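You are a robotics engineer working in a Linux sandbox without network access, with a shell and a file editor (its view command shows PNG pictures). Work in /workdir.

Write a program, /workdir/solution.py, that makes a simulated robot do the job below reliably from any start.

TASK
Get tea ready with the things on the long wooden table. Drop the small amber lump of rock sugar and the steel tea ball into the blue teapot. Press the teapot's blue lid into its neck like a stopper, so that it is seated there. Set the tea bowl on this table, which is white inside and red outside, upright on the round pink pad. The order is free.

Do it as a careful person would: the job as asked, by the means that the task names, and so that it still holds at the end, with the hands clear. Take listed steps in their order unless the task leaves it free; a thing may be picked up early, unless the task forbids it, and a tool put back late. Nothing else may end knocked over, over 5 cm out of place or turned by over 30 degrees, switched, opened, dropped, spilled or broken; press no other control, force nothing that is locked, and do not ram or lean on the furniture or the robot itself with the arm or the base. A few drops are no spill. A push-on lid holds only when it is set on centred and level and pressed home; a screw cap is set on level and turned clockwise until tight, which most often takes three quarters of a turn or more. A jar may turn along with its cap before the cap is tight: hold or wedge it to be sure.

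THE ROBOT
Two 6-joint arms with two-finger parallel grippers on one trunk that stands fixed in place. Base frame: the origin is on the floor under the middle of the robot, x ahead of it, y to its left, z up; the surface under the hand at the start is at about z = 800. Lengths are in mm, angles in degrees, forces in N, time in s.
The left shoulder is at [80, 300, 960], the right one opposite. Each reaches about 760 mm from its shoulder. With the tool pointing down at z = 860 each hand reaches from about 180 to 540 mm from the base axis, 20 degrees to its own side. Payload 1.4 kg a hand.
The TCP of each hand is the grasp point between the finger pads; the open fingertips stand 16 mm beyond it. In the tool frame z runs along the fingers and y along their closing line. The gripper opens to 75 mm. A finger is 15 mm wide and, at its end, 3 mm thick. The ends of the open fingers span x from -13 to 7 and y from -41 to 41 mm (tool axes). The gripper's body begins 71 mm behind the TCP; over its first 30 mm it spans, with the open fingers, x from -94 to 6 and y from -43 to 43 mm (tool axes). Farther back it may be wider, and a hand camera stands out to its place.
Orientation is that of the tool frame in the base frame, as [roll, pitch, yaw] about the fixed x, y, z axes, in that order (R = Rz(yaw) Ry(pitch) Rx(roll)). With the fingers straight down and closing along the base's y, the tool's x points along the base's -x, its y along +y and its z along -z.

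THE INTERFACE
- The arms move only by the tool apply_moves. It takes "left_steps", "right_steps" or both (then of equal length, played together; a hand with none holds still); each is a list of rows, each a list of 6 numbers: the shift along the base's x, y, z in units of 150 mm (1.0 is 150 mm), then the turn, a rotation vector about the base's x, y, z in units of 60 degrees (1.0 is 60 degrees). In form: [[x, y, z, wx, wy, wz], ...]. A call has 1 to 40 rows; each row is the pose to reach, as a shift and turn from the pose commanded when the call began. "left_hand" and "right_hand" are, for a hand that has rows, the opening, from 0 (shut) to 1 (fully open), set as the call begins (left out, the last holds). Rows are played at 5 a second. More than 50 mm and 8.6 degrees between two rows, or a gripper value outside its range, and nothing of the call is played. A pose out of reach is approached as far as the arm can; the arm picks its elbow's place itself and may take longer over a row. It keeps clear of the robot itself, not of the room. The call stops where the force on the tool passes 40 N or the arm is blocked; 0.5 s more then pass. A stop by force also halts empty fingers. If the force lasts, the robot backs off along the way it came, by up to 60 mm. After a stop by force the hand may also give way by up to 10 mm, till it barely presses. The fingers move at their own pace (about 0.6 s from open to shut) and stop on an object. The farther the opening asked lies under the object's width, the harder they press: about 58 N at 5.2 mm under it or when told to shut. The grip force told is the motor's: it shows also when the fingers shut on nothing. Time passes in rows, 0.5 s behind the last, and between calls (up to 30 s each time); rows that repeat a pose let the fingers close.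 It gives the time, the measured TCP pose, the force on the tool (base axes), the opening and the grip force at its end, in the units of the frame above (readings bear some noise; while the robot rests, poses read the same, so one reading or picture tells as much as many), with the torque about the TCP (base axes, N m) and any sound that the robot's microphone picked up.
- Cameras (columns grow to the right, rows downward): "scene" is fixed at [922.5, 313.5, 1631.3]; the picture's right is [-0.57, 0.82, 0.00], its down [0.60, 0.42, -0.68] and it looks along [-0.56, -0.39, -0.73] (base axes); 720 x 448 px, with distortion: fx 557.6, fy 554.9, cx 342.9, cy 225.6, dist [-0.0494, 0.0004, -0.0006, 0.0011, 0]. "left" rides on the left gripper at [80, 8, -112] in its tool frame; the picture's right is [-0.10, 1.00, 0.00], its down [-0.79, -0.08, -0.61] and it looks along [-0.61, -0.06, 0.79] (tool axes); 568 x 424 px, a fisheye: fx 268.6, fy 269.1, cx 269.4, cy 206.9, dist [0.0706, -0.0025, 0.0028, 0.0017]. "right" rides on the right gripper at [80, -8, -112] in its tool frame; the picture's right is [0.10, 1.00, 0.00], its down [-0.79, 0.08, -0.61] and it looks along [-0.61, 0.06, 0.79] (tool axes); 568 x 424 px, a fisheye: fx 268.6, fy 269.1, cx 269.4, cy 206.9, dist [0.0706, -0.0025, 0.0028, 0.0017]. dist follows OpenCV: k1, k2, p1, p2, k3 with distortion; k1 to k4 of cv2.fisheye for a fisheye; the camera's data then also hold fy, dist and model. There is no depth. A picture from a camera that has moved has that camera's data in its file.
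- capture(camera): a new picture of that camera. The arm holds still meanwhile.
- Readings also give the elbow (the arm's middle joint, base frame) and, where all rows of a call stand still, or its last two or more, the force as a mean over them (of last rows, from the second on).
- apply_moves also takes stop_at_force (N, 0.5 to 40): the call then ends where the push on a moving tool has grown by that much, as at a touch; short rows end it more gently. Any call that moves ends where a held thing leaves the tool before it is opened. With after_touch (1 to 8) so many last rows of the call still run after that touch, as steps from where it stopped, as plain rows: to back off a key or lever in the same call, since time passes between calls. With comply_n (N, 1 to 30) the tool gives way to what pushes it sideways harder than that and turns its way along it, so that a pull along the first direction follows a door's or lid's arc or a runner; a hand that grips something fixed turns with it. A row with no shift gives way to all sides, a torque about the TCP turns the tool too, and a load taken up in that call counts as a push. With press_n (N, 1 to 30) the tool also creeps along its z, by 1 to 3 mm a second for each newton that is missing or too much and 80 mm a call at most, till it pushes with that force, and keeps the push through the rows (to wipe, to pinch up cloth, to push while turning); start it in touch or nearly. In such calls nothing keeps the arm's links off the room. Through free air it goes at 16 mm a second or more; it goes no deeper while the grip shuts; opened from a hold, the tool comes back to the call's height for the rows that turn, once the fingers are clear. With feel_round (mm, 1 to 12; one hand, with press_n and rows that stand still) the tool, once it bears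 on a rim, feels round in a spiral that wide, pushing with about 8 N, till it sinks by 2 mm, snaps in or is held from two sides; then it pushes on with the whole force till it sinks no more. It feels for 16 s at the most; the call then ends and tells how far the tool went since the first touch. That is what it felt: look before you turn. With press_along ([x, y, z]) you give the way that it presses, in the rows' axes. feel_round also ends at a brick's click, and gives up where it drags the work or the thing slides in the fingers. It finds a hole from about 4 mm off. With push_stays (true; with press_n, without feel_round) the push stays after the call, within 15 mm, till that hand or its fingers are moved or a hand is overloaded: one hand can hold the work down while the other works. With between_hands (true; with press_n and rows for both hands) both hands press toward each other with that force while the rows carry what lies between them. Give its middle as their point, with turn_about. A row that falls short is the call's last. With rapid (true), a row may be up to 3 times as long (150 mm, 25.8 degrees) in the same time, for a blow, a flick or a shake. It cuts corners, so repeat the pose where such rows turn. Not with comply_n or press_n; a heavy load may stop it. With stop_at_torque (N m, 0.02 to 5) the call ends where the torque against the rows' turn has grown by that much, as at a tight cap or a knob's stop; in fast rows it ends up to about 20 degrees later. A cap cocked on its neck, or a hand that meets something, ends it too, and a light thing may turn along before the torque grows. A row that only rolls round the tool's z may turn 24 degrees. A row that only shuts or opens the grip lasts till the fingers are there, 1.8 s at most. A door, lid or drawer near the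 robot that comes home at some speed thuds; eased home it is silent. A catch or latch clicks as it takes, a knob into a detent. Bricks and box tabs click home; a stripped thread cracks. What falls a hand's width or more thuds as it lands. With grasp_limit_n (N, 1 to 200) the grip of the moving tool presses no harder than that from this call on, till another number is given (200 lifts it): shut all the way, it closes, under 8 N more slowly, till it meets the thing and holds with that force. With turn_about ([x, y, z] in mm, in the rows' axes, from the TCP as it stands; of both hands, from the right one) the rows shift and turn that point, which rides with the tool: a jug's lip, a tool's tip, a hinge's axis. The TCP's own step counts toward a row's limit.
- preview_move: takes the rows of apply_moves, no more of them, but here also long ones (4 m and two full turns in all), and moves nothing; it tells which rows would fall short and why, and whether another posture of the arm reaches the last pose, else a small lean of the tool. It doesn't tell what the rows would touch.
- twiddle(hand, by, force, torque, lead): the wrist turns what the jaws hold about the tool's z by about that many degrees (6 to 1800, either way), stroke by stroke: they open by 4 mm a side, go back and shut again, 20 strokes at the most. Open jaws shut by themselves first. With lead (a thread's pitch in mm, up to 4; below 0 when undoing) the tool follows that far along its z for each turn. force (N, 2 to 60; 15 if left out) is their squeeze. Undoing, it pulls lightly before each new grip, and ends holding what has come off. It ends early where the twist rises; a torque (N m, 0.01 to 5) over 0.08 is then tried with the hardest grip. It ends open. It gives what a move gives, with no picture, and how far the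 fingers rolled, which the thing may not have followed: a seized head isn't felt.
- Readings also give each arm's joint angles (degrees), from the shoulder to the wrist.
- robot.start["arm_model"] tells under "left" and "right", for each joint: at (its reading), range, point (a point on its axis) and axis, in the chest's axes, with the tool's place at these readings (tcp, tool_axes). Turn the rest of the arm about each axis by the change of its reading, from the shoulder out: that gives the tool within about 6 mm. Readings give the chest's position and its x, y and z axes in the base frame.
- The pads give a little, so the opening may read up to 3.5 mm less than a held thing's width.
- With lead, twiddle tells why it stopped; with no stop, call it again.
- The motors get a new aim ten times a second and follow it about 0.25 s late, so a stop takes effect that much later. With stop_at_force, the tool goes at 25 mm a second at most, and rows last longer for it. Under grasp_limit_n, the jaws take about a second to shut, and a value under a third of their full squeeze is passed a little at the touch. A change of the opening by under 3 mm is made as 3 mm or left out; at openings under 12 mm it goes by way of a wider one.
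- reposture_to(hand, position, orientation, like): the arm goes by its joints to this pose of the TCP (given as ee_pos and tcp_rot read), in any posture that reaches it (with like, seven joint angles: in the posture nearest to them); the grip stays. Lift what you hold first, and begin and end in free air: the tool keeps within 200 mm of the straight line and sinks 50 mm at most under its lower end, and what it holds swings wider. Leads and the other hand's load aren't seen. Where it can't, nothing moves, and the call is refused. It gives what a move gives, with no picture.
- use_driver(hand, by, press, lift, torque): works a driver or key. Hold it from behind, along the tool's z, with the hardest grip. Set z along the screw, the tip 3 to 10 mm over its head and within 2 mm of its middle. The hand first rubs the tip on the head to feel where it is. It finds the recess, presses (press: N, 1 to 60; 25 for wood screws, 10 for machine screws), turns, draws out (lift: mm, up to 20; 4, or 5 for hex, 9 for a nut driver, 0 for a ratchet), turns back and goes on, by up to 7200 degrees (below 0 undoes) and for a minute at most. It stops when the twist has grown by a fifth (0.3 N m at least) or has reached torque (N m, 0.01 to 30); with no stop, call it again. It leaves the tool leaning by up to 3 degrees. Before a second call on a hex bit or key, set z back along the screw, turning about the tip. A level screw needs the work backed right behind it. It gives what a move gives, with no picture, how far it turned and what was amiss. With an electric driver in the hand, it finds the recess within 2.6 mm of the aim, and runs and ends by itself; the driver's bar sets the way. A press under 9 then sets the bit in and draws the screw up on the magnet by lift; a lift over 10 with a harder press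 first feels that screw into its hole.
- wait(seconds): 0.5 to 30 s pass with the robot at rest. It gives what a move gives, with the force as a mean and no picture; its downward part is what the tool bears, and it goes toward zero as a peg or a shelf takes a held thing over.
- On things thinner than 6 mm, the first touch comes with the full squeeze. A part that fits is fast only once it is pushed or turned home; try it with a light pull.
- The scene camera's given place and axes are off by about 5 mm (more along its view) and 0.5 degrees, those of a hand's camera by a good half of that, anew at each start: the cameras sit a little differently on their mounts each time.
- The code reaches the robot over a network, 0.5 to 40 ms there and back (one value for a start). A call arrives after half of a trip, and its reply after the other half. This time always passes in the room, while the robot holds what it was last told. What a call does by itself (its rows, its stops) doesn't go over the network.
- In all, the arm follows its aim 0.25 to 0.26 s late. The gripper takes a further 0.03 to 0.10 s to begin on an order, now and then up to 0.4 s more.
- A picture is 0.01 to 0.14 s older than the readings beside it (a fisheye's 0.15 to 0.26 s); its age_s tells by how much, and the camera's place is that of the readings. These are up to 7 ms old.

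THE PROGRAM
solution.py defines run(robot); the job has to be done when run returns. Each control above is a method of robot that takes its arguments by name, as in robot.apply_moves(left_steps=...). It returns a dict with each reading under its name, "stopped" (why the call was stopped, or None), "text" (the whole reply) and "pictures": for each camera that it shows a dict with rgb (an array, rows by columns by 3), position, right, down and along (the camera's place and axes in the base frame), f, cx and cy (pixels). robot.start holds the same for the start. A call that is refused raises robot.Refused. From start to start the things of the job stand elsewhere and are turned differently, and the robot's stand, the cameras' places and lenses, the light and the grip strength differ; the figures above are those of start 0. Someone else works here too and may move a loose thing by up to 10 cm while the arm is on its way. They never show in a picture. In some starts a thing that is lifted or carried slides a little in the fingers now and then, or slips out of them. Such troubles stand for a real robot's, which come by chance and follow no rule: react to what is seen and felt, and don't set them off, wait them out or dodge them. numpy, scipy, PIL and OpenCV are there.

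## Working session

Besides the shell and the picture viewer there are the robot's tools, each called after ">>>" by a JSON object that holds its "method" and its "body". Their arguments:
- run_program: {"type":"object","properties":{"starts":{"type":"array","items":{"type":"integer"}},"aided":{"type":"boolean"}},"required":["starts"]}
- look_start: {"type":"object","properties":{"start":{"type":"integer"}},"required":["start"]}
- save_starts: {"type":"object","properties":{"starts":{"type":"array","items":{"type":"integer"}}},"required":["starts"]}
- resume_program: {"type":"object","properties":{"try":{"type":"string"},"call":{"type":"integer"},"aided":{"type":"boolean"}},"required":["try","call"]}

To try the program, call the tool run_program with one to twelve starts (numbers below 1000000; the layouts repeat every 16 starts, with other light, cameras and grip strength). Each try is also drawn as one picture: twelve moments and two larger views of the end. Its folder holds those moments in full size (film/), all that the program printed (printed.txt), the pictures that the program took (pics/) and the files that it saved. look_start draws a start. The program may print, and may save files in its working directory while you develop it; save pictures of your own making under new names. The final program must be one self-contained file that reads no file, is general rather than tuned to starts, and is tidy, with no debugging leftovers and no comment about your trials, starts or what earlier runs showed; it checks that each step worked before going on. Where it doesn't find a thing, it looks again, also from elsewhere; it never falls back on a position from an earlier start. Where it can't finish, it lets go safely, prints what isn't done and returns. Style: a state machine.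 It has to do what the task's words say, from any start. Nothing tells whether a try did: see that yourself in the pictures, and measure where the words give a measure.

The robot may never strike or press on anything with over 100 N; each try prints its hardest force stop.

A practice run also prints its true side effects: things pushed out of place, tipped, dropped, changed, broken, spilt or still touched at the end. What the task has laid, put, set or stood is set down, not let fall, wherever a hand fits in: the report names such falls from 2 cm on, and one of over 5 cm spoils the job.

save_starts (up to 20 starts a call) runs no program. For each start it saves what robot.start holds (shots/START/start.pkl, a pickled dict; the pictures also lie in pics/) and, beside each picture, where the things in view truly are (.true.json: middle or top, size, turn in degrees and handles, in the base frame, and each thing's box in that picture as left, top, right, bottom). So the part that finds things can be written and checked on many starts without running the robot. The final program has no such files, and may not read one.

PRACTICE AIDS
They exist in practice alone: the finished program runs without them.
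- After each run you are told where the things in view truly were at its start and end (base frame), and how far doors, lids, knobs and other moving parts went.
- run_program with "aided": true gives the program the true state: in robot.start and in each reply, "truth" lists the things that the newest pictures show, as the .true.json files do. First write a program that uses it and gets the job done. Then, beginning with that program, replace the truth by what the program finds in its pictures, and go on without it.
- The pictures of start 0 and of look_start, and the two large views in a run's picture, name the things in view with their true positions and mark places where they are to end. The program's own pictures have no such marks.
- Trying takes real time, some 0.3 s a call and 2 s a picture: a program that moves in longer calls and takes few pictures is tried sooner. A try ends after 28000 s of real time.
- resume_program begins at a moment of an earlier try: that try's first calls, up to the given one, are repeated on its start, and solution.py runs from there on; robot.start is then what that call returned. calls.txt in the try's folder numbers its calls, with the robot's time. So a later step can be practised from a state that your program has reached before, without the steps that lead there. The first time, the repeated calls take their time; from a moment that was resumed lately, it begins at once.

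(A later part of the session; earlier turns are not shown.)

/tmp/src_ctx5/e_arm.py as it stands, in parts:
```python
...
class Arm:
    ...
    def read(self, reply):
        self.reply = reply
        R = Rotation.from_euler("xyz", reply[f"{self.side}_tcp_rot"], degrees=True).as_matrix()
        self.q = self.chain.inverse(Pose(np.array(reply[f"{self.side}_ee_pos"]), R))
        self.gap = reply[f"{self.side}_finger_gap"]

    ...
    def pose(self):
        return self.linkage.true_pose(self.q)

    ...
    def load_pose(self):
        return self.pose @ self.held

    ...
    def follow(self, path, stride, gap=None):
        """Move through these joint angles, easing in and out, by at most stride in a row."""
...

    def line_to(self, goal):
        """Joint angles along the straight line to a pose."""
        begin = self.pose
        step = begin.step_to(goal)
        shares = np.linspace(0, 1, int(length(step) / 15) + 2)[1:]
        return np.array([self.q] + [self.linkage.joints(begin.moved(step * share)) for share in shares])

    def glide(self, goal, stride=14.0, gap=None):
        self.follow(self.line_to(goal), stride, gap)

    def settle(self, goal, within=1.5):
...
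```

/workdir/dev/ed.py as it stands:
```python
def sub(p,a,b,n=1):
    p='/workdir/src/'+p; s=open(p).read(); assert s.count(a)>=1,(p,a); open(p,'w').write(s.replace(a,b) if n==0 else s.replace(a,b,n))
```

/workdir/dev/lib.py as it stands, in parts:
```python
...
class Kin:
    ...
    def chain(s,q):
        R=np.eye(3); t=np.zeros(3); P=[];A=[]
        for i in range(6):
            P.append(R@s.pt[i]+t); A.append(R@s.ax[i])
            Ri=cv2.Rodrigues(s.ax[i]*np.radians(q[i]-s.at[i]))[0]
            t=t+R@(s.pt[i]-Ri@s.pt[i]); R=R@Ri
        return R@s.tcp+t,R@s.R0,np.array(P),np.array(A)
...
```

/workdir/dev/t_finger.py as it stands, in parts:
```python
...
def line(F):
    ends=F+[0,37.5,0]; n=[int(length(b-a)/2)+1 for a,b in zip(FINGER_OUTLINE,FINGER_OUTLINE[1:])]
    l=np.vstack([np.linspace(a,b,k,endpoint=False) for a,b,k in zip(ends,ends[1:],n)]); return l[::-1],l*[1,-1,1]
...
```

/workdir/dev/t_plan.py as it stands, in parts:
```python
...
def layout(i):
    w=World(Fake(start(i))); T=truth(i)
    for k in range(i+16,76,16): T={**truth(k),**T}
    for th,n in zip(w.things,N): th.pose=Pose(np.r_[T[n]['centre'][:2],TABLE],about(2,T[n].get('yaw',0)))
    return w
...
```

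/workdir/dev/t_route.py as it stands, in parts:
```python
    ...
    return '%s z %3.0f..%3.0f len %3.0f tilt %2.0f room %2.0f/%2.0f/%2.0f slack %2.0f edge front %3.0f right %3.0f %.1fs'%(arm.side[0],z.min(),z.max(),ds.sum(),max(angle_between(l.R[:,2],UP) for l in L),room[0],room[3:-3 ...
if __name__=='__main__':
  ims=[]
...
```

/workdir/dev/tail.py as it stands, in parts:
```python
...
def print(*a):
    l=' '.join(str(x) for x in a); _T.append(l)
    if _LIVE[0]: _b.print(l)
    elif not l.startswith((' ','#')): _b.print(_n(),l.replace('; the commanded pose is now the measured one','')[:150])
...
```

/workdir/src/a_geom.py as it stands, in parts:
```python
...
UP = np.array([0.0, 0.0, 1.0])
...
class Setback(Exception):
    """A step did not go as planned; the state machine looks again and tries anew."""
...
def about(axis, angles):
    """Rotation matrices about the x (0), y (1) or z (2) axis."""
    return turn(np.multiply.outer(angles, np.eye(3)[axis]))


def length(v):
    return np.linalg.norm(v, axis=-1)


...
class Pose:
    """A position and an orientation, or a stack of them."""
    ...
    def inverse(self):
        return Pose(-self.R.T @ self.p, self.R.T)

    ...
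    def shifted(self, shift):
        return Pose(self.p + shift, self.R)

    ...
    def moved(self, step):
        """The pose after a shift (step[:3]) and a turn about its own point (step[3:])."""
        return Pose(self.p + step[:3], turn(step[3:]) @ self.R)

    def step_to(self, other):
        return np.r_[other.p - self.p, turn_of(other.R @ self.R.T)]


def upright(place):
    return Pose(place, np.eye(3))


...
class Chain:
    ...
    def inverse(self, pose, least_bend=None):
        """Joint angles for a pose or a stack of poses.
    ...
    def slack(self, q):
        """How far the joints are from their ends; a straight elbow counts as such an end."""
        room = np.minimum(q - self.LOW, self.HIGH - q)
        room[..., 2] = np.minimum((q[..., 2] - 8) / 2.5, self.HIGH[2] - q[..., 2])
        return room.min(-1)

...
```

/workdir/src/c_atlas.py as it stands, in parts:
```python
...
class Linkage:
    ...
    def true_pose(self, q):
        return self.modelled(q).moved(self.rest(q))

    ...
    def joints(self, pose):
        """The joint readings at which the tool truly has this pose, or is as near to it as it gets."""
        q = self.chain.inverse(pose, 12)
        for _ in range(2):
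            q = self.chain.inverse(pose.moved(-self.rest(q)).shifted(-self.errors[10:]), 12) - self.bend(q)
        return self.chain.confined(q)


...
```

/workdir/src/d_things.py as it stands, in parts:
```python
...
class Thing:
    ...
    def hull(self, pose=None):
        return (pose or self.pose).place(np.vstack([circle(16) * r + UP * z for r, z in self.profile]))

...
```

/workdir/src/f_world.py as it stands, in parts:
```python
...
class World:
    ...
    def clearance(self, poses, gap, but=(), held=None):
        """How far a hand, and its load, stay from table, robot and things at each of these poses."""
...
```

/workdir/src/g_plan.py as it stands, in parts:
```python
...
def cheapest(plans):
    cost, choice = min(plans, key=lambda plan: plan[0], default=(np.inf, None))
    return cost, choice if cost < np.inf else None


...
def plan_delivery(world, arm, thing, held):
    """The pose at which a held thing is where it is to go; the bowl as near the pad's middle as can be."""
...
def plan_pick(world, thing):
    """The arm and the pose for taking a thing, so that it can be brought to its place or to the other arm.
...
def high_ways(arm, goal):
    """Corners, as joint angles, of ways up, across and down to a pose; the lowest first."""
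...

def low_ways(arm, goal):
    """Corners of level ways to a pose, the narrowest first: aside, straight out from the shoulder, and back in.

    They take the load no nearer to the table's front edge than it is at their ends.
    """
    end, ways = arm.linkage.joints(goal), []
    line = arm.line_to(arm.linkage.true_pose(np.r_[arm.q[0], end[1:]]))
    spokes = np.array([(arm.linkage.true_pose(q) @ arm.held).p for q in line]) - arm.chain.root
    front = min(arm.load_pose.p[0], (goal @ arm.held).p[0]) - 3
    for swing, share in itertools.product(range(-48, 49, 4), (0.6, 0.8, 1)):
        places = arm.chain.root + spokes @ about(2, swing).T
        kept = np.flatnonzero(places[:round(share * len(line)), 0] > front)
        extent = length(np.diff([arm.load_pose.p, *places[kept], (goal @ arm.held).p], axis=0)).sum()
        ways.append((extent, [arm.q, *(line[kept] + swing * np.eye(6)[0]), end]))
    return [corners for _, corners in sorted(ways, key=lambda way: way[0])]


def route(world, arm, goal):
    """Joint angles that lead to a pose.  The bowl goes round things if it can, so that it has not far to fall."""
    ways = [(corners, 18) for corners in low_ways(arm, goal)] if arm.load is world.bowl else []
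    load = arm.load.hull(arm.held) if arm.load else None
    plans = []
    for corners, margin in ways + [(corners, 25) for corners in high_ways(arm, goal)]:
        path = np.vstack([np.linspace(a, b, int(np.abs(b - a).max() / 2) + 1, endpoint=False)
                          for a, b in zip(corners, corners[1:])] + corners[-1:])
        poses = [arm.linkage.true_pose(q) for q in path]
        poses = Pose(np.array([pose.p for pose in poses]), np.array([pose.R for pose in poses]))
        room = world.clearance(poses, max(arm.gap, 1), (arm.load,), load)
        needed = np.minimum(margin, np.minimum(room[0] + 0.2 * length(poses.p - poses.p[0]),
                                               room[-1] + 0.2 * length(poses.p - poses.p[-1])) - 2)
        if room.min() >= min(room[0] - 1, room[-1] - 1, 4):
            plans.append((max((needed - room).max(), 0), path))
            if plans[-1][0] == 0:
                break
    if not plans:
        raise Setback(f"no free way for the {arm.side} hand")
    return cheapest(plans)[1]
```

View /workdir/pics/m.png

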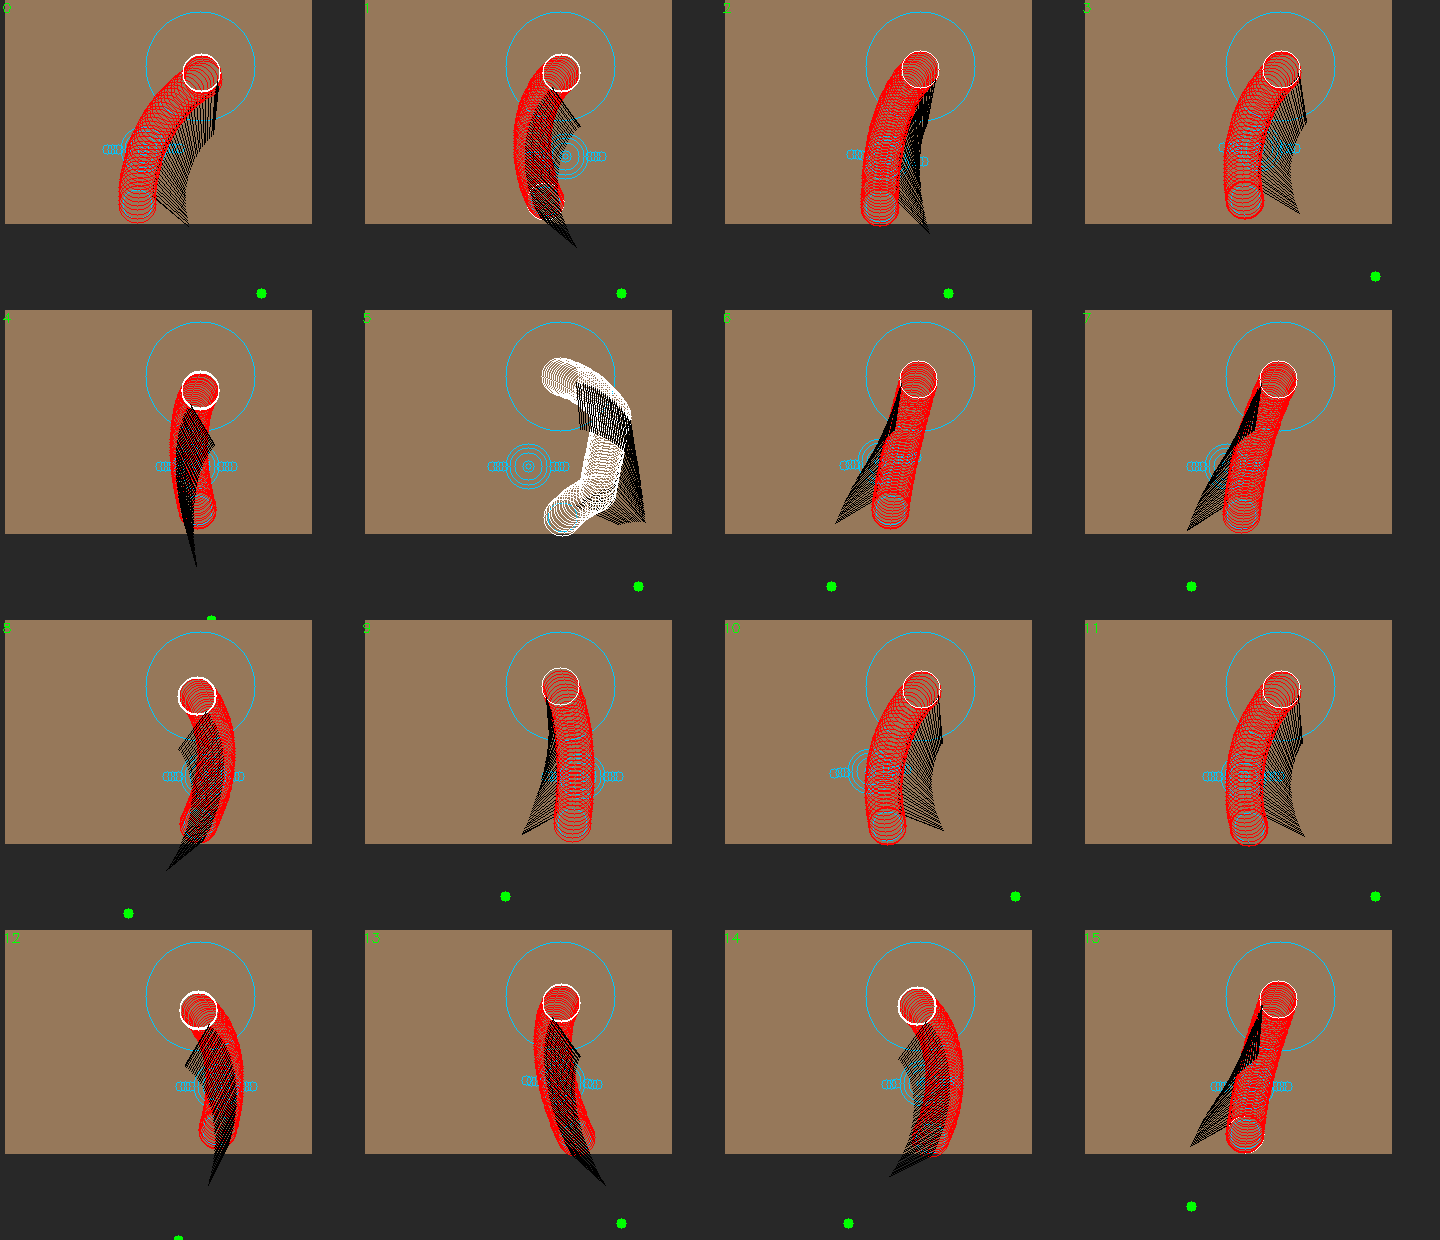

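```bash
cd /workdir && python3 - <<'E'
exec(open('/workdir/dev/ed.py').read())
s=open('/workdir/src/g_plan.py').read()
old=s[s.index('def low_ways(arm, goal):'):s.index('        path = np.vstack([np.linspace(a, b, int(np.abs')]
new='''def low_ways(arm, goal):
    """Corners of level ways to a pose, the shortest first: along the table's front edge, ahead, and back in."""
    begin, end, ways = arm.load_pose.p, (goal @ arm.held).p, []
    for aside, ahead in itertools.product(range(-330, 331, 30), (0.5, 0.7, 0.9)):
        places = np.array([begin, begin + [0, aside, 0], begin + [ahead, 0, 1] * (end - begin) + [0, aside, 0], end])
        ways.append((length(np.diff(places, axis=0)).sum(), places))
    for _, places in sorted(ways, key=lambda way: way[0]):
        poses = [arm.pose, arm.pose.shifted(places[1] - begin), goal.shifted(places[2] - end), goal]
        if arm.chain.slack(np.array([arm.linkage.joints(pose) for pose in poses[1:3]])).min() > 2:
            yield [arm.q] + [q for a, b in zip(poses, poses[1:]) for q in arm.line(a, b, 40)]


def route(world, arm, goal):
    """Joint angles that lead to a pose.  The bowl goes round things if it can, so that it has not far to fall."""
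    ways = ((corners, 25) for corners in high_ways(arm, goal))
    if arm.load is world.bowl:
        ways = itertools.chain(((corners, 18) for corners in low_ways(arm, goal)), ways)
    load = arm.load.hull(arm.held) if arm.load else None
    plans = []
    for corners, margin in ways:
'''
sub('g_plan.py',old,new)
sub('e_arm.py','''    def line_to(self, goal):
        """Joint angles along the straight line to a pose."""
        begin = self.pose
        step = begin.step_to(goal)
        shares = np.linspace(0, 1, int(length(step) / 15) + 2)[1:]
        return np.array([self.q] + [self.linkage.joints(begin.moved(step * share)) for share in shares])

    def glide(self, goal, stride=14.0, gap=None):
        self.follow(self.line_to(goal), stride, gap)
''','''    def line(self, begin, end, spacing=15):
        """Joint angles along the straight line from one pose to another, without the first."""
        step = begin.step_to(end)
        shares = np.linspace(0, 1, int(length(step) / spacing) + 2)[1:]
        return [self.linkage.joints(begin.moved(step * share)) for share in shares]

    def glide(self, goal, stride=14.0, gap=None):
        self.follow([self.q] + self.line(self.pose, goal), stride, gap)
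''')
E
grep -n "line_to" src/*.py dev/*.py; python3 dev/t_route.py
```

```text
 0 r z  35.. 51 len 641 tilt  0 room 35/28/35 slack  7 edge front  57 right 283 1.0s
 1 r z  41..164 len 559 tilt  0 room 19/27/35 slack  3 edge front  67 right 330 2.8s
 2 r z  35.. 50 len 701 tilt  0 room 23/21/35 slack 10 edge front  48 right 215 1.9s
 3 r z  35.. 51 len 744 tilt  0 room 35/25/35 slack  7 edge front  70 right 170 1.7s
 4 r z  41..193 len 558 tilt  1 room 10/11/35 slack  2 edge front  70 right 333 4.8s
 5 r z  35.. 51 len 578 tilt  0 room 29/22/35 slack 11 edge front  49 right 207 1.1s
 6 l z  41..183 len 597 tilt  4 room 23/29/35 slack  2 edge front  70 right 339 4.6s
 7 l z  35.. 50 len 639 tilt  0 room 20/18/35 slack  9 edge front  56 right 235 1.4s
 8 l z  34.. 51 len 716 tilt  0 room 18/22/35 slack  7 edge front  58 right 341 1.6s
 9 l z  35.. 51 len 658 tilt  0 room 19/19/35 slack  9 edge front  60 right 299 1.3s
10 r z  35.. 51 len 605 tilt  0 room 35/35/35 slack  8 edge front  52 right 252 1.1s
11 r z  35.. 51 len 654 tilt  0 room 26/26/35 slack  8 edge front  47 right 218 1.3s
12 l z  41..185 len 561 tilt  1 room 10/12/35 slack  2 edge front  70 right 260 4.4s
13 r z  34.. 50 len 717 tilt  0 room 28/28/35 slack  7 edge front  48 right 105 2.0s
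14 l z  41..169 len 572 tilt  0 room 35/31/35 slack  3 edge front  45 right 261 2.1s
15 l z  35.. 50 len 887 tilt  0 room 18/21/35 slack 11 edge front  58 right 339 3.5s
```

View /workdir/pics/m.png

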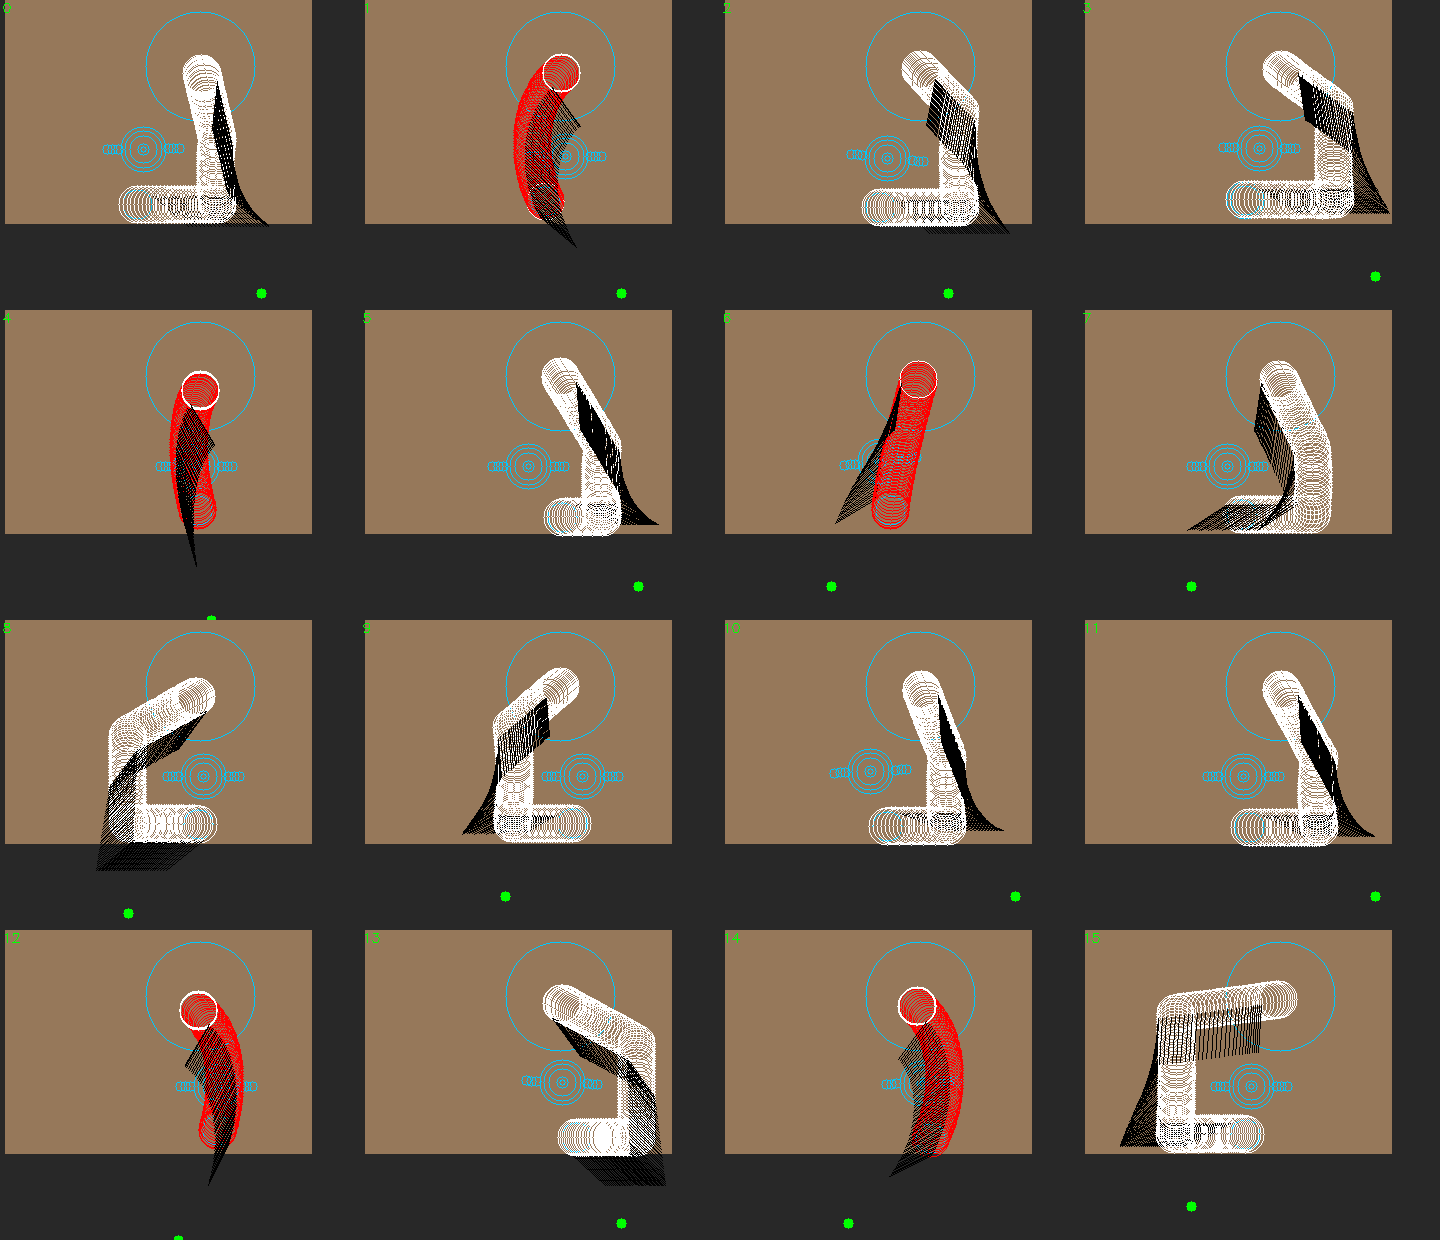

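```bash
cd /workdir && cat > /tmp/lw.py <<'E'
exec(open('/workdir/dev/t_plan.py').read().split("if __name__")[0])
for i in (1,4,6,12,14):
    w=layout(i); w.ball.pose=w.sugar.pose=None; w.lid.pose=upright(w.pot.seat); th=w.bowl
    arm,pose=plan_pick(w,th)[1]; held=pose.inverse()@th.pose; goal=plan_delivery(w,arm,th,held)[1].shifted(35*UP)
    arm.q=arm.linkage.joints(pose.shifted(35*UP)); arm.load,arm.held,arm.gap=th,held,th.width; th.pose=None
    print(i,arm.side,arm.q,'pot',w.pot.pose.p,'bowl',arm.load_pose.p); res=[]
    for corners in low_ways(arm,goal):
        T=[arm.linkage.true_pose(q) for q in corners]; T=Pose(np.array([t.p for t in T]),np.array([t.R for t in T]))
        room=w.clearance(T,4,(th,),th.hull(held)); P=(T@held).p
        res.append((room.min(),np.ptp(P[:,1]),P[:,1].mean()>P[0,1],room))
    print(len(res))
    for side in (True,False):
      for r in sorted([r for r in res if r[2]==side],key=lambda r:-r[3].clip(0,20).sum()/len(r[3]))[:1]: print('  ',side,'%.0f'%r[1],r[3].round().astype(int))
E
python3 /tmp/lw.py
```

```text
1 right [ 51.33  -8.03 133.13  10.16   0.27 -31.88] pot [ 470. -130.  800.] bowl [337. -71. 835.]
44
   True 259 [19 35 35 35 35 35 35 38 41 44 47 50 17  0  0  0  0  0  7 33 35]
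   False 270 [19 12 12 19 35 35 35 35 37 38 30 31 43 43 47 48 50 35 35 35 35 35 35]
4 right [ 21.73 -13.72 137.44  11.68   4.07 -28.03] pot [ 520. -254.  800.] bowl [ 390. -258.  835.]
57
   True 279 [10 12 23 35 35 35 35 35 37 39 41 44 46 48 41 17  0  0  4  0  0 22 35]
   False 330 [10 13 25 35 35 35 35 35 35 35 37 39 41 44 46 48 50 50 50 50 37 35 35 35 35 35]
6 left [-10.27  -7.48 130.01  24.32  31.98   6.89] pot [435. 153. 800.] bowl [290. 125. 835.]
63
   True 416 [23 19 25 35 35 35 35 35 35 35 37 39 41 43 44 46 48 50 50 50 50 50 50 35 35 24 14 23 35]
   False 305 [23 29 29 35 35 35 35 35 35 38 40 43 45 47 50 38 35 35 34 13 20 35]
12 left [-33.9   -8.58 133.44  10.68  -5.59  26.48] pot [520. 187. 800.] bowl [390. 183. 835.]
54
   True 300 [10 12 22 35 35 35 35 35 35 37 38 40 42 43 45 47 48 50 46 35 35 35 35 35 35]
   False 296 [10 12 23 35 35 35 35 35 38 41 44 47 50 21  2  0  0  0  0  7 24 35]
14 left [-51.73 -11.38 135.54  11.75   8.56  40.89] pot [481.  79. 800.] bowl [315.  53. 835.]
38
   True 210 [35 35 35 35 35 35 35 36 38 20  4  4 19 23 29 35 35 35 35 35 35 35]
   False 251 [35 35 35 35 35 35 35 37 40 42 45 47 50 27  4  0  0  0  0 27 35]
```

```bash
cd /workdir && python3 - <<'E'
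exec(open('/workdir/dev/ed.py').read())
s=open('/workdir/src/g_plan.py').read()
old=s[s.index('def low_ways(arm, goal):'):]
new='''def low_ways(arm, goal):
    """Corners of level ways to a pose, the shortest first: along the table's front edge, ahead, and back in."""
    begin, end = arm.load_pose, goal @ arm.held
    ways = [[begin, Pose(begin.p + [0, aside, 0], about(2, TT * aside / 20) @ begin.R),
             Pose(begin.p + [0, aside, 0] + [ahead, 0, 1] * (end.p - begin.p), end.R), end]
            for aside, ahead, TT in itertools.product(range(-330, 331, 30), (0.5, 0.75, 0.95), TTS)]
    for way in sorted(ways, key=lambda way: length(np.diff([pose.p for pose in way], axis=0)).sum()):
        poses = [pose @ arm.held.inverse() for pose in way]
        if min(arm.chain.slack(arm.linkage.joints(pose)) for pose in poses[1:3]) > 2:
            yield [arm.q] + [q for a, b in zip(poses, poses[1:]) for q in arm.line(a, b, 40)]


def route(world, arm, goal):
    """Joint angles that lead to a pose with room to spare.

    The bowl goes round things rather than over them, even with less room, so that it has not far to fall.
    """
    ways = ((0, corners) for corners in high_ways(arm, goal))
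    if arm.load is world.bowl:
        ways = itertools.chain(((0, corners) for corners in low_ways(arm, goal)),
                               ((13, corners) for _, corners in ways))
    load = arm.load.hull(arm.held) if arm.load else None
    plans = []
    for extra, corners in ways:
        if cheapest(plans)[0] <= extra:
            break
        path = np.vstack([np.linspace(a, b, int(np.abs(b - a).max() / 2) + 1, endpoint=False)
                          for a, b in zip(corners, corners[1:])] + corners[-1:])
        poses = [arm.linkage.true_pose(q) for q in path]
        poses = Pose(np.array([pose.p for pose in poses]), np.array([pose.R for pose in poses]))
        room = world.clearance(poses, max(arm.gap, 1), (arm.load,), load)
        wanted = np.minimum(25, np.minimum(room[0] + 0.2 * length(poses.p - poses.p[0]),
                                           room[-1] + 0.2 * length(poses.p - poses.p[-1])) - 2)
        if room.min() >= min(room[0] - 1, room[-1] - 1, 4):
            plans.append((extra + max((wanted - room).max(), 0), path))
    if not plans:
        raise Setback(f"no free way for the {arm.side} hand")
    return cheapest(plans)[1]

'''
sub('g_plan.py',old,new)
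E
for t in "(0,)" "(1,)" "(2,)"; do echo $t; sed "s/^if __name__=='__main__':/TTS=$t\n&/" dev/t_route.py > /tmp/tr.py; python3 /tmp/tr.py; done
```

```text
(0,)
 0 r z  35.. 51 len 641 tilt  0 room 35/28/35 slack  7 edge front  57 right 283 1.2s
 1 r z  41..164 len 559 tilt  0 room 19/27/35 slack  3 edge front  67 right 330 2.7s
 2 r z  35.. 50 len 707 tilt  0 room 23/21/35 slack 10 edge front  48 right 215 3.4s
 3 r z  35.. 51 len 752 tilt  0 room 35/29/35 slack  7 edge front  70 right 170 1.7s
 4 r z  35.. 50 len 817 tilt  0 room 10/11/35 slack  5 edge front  70 right  71 3.0s
 5 r z  34.. 50 len 603 tilt  0 room 29/29/35 slack 11 edge front  49 right 207 1.1s
 6 l z  35.. 50 len 1119 tilt  0 room 23/17/35 slack  3 edge front  70 right 339 3.6s
 7 l z  35.. 50 len 684 tilt  0 room 20/20/35 slack  9 edge front  56 right 205 3.7s
 8 l z  34.. 50 len 727 tilt  0 room 18/22/35 slack  7 edge front  58 right 341 1.8s
 9 l z  35.. 50 len 721 tilt  0 room 19/24/35 slack  9 edge front  60 right 299 1.8s
10 r z  35.. 51 len 605 tilt  0 room 35/35/35 slack  8 edge front  52 right 252 0.8s
11 r z  35.. 51 len 654 tilt  0 room 26/26/35 slack  8 edge front  47 right 218 1.1s
12 l z  35.. 50 len 716 tilt  0 room 10/11/35 slack  4 edge front  70 right 283 2.6s
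13 r z  34.. 50 len 729 tilt  0 room 28/28/35 slack  7 edge front  48 right 105 2.2s
14 l z  41..169 len 572 tilt  0 room 35/31/35 slack  3 edge front  45 right 261 2.4s
15 l z  35.. 50 len 905 tilt  0 room 18/21/35 slack 11 edge front  58 right 339 3.0s
(1,)
 0 r z  35.. 51 len 640 tilt  0 room 35/28/35 slack  7 edge front  57 right 283 1.7s
 1 r z  41..164 len 559 tilt  0 room 19/27/35 slack  3 edge front  67 right 330 3.2s
 2 r z  35.. 50 len 707 tilt  0 room 23/18/35 slack 10 edge front  48 right 215 2.9s
 3 r z  35.. 51 len 752 tilt  0 room 35/14/35 slack  7 edge front  70 right 170 2.2s
 4 r z  35.. 50 len 759 tilt  0 room 10/11/35 slack  5 edge front  70 right 101 2.9s
 5 r z  35.. 51 len 578 tilt  0 room 29/18/35 slack 11 edge front  49 right 207 3.2s
 6 l z  35.. 50 len 939 tilt  0 room 23/16/35 slack 10 edge front  70 right 339 3.0s
 7 l z  35.. 50 len 731 tilt  0 room 20/23/35 slack  9 edge front  56 right 173 3.3s
 8 l z  35.. 50 len 727 tilt  0 room 18/22/35 slack  7 edge front  58 right 341 2.8s
 9 l z  35.. 50 len 665 tilt  0 room 19/21/35 slack  9 edge front  60 right 299 3.0s
10 r z  35.. 51 len 605 tilt  0 room 35/20/35 slack  8 edge front  52 right 252 2.2s
11 r z  42..197 len 671 tilt  1 room 26/28/35 slack  2 edge front  47 right 329 3.1s
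12 l z  35.. 50 len 660 tilt  0 room 10/11/35 slack  4 edge front  70 right 283 2.6s
13 r z  41..198 len 594 tilt  0 room 28/34/35 slack  3 edge front  48 right 286 3.4s
14 l z  34.. 50 len 761 tilt  0 room 35/32/35 slack  7 edge front  45 right 303 2.0s
15 l z  35.. 50 len 770 tilt  0 room 18/15/35 slack 10 edge front  58 right 161 3.6s
(2,)
 0 r z  35.. 51 len 640 tilt  0 room 35/15/35 slack  7 edge front  57 right 283 1.9s
 1 r z  41..164 len 559 tilt  0 room 19/27/35 slack  3 edge front  67 right 330 2.9s
 2 r z  41..189 len 639 tilt  2 room 23/26/35 slack  2 edge front  48 right 334 3.1s
 3 r z  42..196 len 648 tilt  1 room 35/27/35 slack  2 edge front  70 right 328 2.7s
 4 r z  35.. 50 len 759 tilt  0 room 10/11/35 slack  5 edge front  70 right  99 2.5s
 5 r z  41..162 len 589 tilt  4 room 29/31/35 slack  2 edge front  49 right 327 3.5s
 6 l z  35.. 50 len 773 tilt  0 room 23/13/35 slack  6 edge front  69 right 144 3.5s
 7 l z  35.. 50 len 782 tilt  0 room 20/23/35 slack  9 edge front  55 right 139 3.6s
 8 l z  41..192 len 592 tilt  0 room 18/25/35 slack  3 edge front  58 right 286 3.6s
 9 l z  42..199 len 632 tilt  4 room 19/26/35 slack  5 edge front  60 right 289 3.8s
10 r z  42..196 len 665 tilt  2 room 35/26/35 slack  2 edge front  52 right 329 2.9s
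11 r z  42..197 len 671 tilt  1 room 26/28/35 slack  2 edge front  47 right 329 3.0s
12 l z  35.. 50 len 716 tilt  0 room 10/11/35 slack  4 edge front  70 right 283 2.6s
13 r z  41..198 len 594 tilt  0 room 28/34/35 slack  3 edge front  48 right 286 3.7s
14 l z  41..169 len 572 tilt  0 room 35/31/35 slack  3 edge front  45 right 261 2.6s
15 l z  35.. 50 len 771 tilt  0 room 18/12/35 slack 10 edge front  57 right 157 3.8s
```

```bash
cd /workdir && python3 - <<'E'
exec(open('/workdir/dev/ed.py').read())
s=open('/workdir/src/g_plan.py').read()
old=s[s.index('def low_ways(arm, goal):'):]
new='''def low_ways(arm, goal):
    """Corners of level ways to a pose, the shortest first: along the table's front edge, ahead, and back in."""
    begin, end, ways = arm.load_pose, goal @ arm.held, []
    for aside, ahead, back in itertools.product(range(-330, 331, 30), (0.5, 0.75, 0.95), (0, 10)):
        out = begin.p + [0, aside, 0]
        past = Pose(out + [ahead, 0, 1] * (end.p - begin.p), end.R)
        ways += [[begin, begin.shifted([-back, 0, 0]), Pose(out, about(2, yaw) @ begin.R), past, end]
                 for yaw in (0, aside / 20)]
    for way in sorted(ways, key=lambda way: length(np.diff([pose.p for pose in way], axis=0)).sum()):
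        poses = [pose @ arm.held.inverse() for pose in way]
        if min(arm.chain.slack(arm.linkage.joints(pose)) for pose in poses[2:4]) > 2:
            yield [arm.q] + [q for a, b in zip(poses, poses[1:]) for q in arm.line(a, b, 40)]


def plan_way(world, arm, ways, margin):
    """The joint angles along the first way that keeps this margin, or else along the one that lacks least of it."""
    load, plans = arm.load.hull(arm.held) if arm.load else None, []
    for corners in ways:
        path = np.vstack([np.linspace(a, b, int(np.abs(b - a).max() / 2) + 1, endpoint=False)
                          for a, b in zip(corners, corners[1:])] + corners[-1:])
        poses = [arm.linkage.true_pose(q) for q in path]
        poses = Pose(np.array([pose.p for pose in poses]), np.array([pose.R for pose in poses]))
        room = world.clearance(poses, max(arm.gap, 1), (arm.load,), load)
        needed = np.minimum(margin, np.minimum(room[0] + 0.2 * length(poses.p - poses.p[0]),
                                               room[-1] + 0.2 * length(poses.p - poses.p[-1])) - 2)
        if room.min() >= min(room[0] - 1, room[-1] - 1, 4):
            plans.append((max((needed - room).max(), 0), path))
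            if plans[-1][0] == 0:
                break
    return cheapest(plans)


def route(world, arm, goal):
    """Joint angles that lead to a pose.  The bowl goes round things if it can, so that it has not far to fall."""
    lack, path = plan_way(world, arm, low_ways(arm, goal) if arm.load is world.bowl else (), 18)
    if lack > 6:
        path = plan_way(world, arm, high_ways(arm, goal), 25)[1]
    if path is None:
        raise Setback(f"no free way for the {arm.side} hand")
    return path

'''
sub('g_plan.py',old,new)
E
grep -n "TT" src/g_plan.py; python3 dev/t_route.py
```

```text
 0 r z  35.. 51 len 641 tilt  0 room 35/28/35 slack  7 edge front  57 right 283 4.1s
 1 r z  35.. 51 len 873 tilt  0 room 19/15/35 slack  7 edge front  57 right  48 10.2s
 2 r z  35.. 50 len 707 tilt  0 room 23/21/35 slack 10 edge front  48 right 215 7.1s
 3 r z  35.. 51 len 752 tilt  0 room 35/29/35 slack  7 edge front  70 right 170 6.0s
 4 r z  35.. 50 len 711 tilt  0 room 10/15/35 slack  5 edge front  60 right 131 8.2s
 5 r z  34.. 51 len 578 tilt  0 room 29/22/35 slack 11 edge front  49 right 207 3.8s
 6 l z  35.. 50 len 1119 tilt  0 room 23/17/35 slack  3 edge front  70 right 339 13.9s
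 7 l z  35.. 50 len 639 tilt  0 room 20/18/35 slack  9 edge front  56 right 235 5.1s
 8 l z  34.. 50 len 727 tilt  0 room 18/19/35 slack  7 edge front  58 right 341 7.4s
 9 l z  35.. 50 len 666 tilt  0 room 19/19/35 slack  9 edge front  60 right 299 6.0s
10 r z  35.. 51 len 605 tilt  0 room 35/35/35 slack  8 edge front  52 right 252 3.9s
11 r z  35.. 51 len 654 tilt  0 room 26/26/35 slack  8 edge front  47 right 218 4.4s
12 l z  35.. 50 len 670 tilt  0 room 10/14/35 slack  4 edge front  60 right 283 7.1s
13 r z  34.. 50 len 729 tilt  0 room 28/28/35 slack  7 edge front  48 right 105 7.8s
14 l z  34.. 50 len 761 tilt  0 room 35/32/35 slack  7 edge front  45 right 303 7.9s
15 l z  35.. 50 len 905 tilt  0 room 18/20/35 slack 11 edge front  58 right 339 11.8s
```

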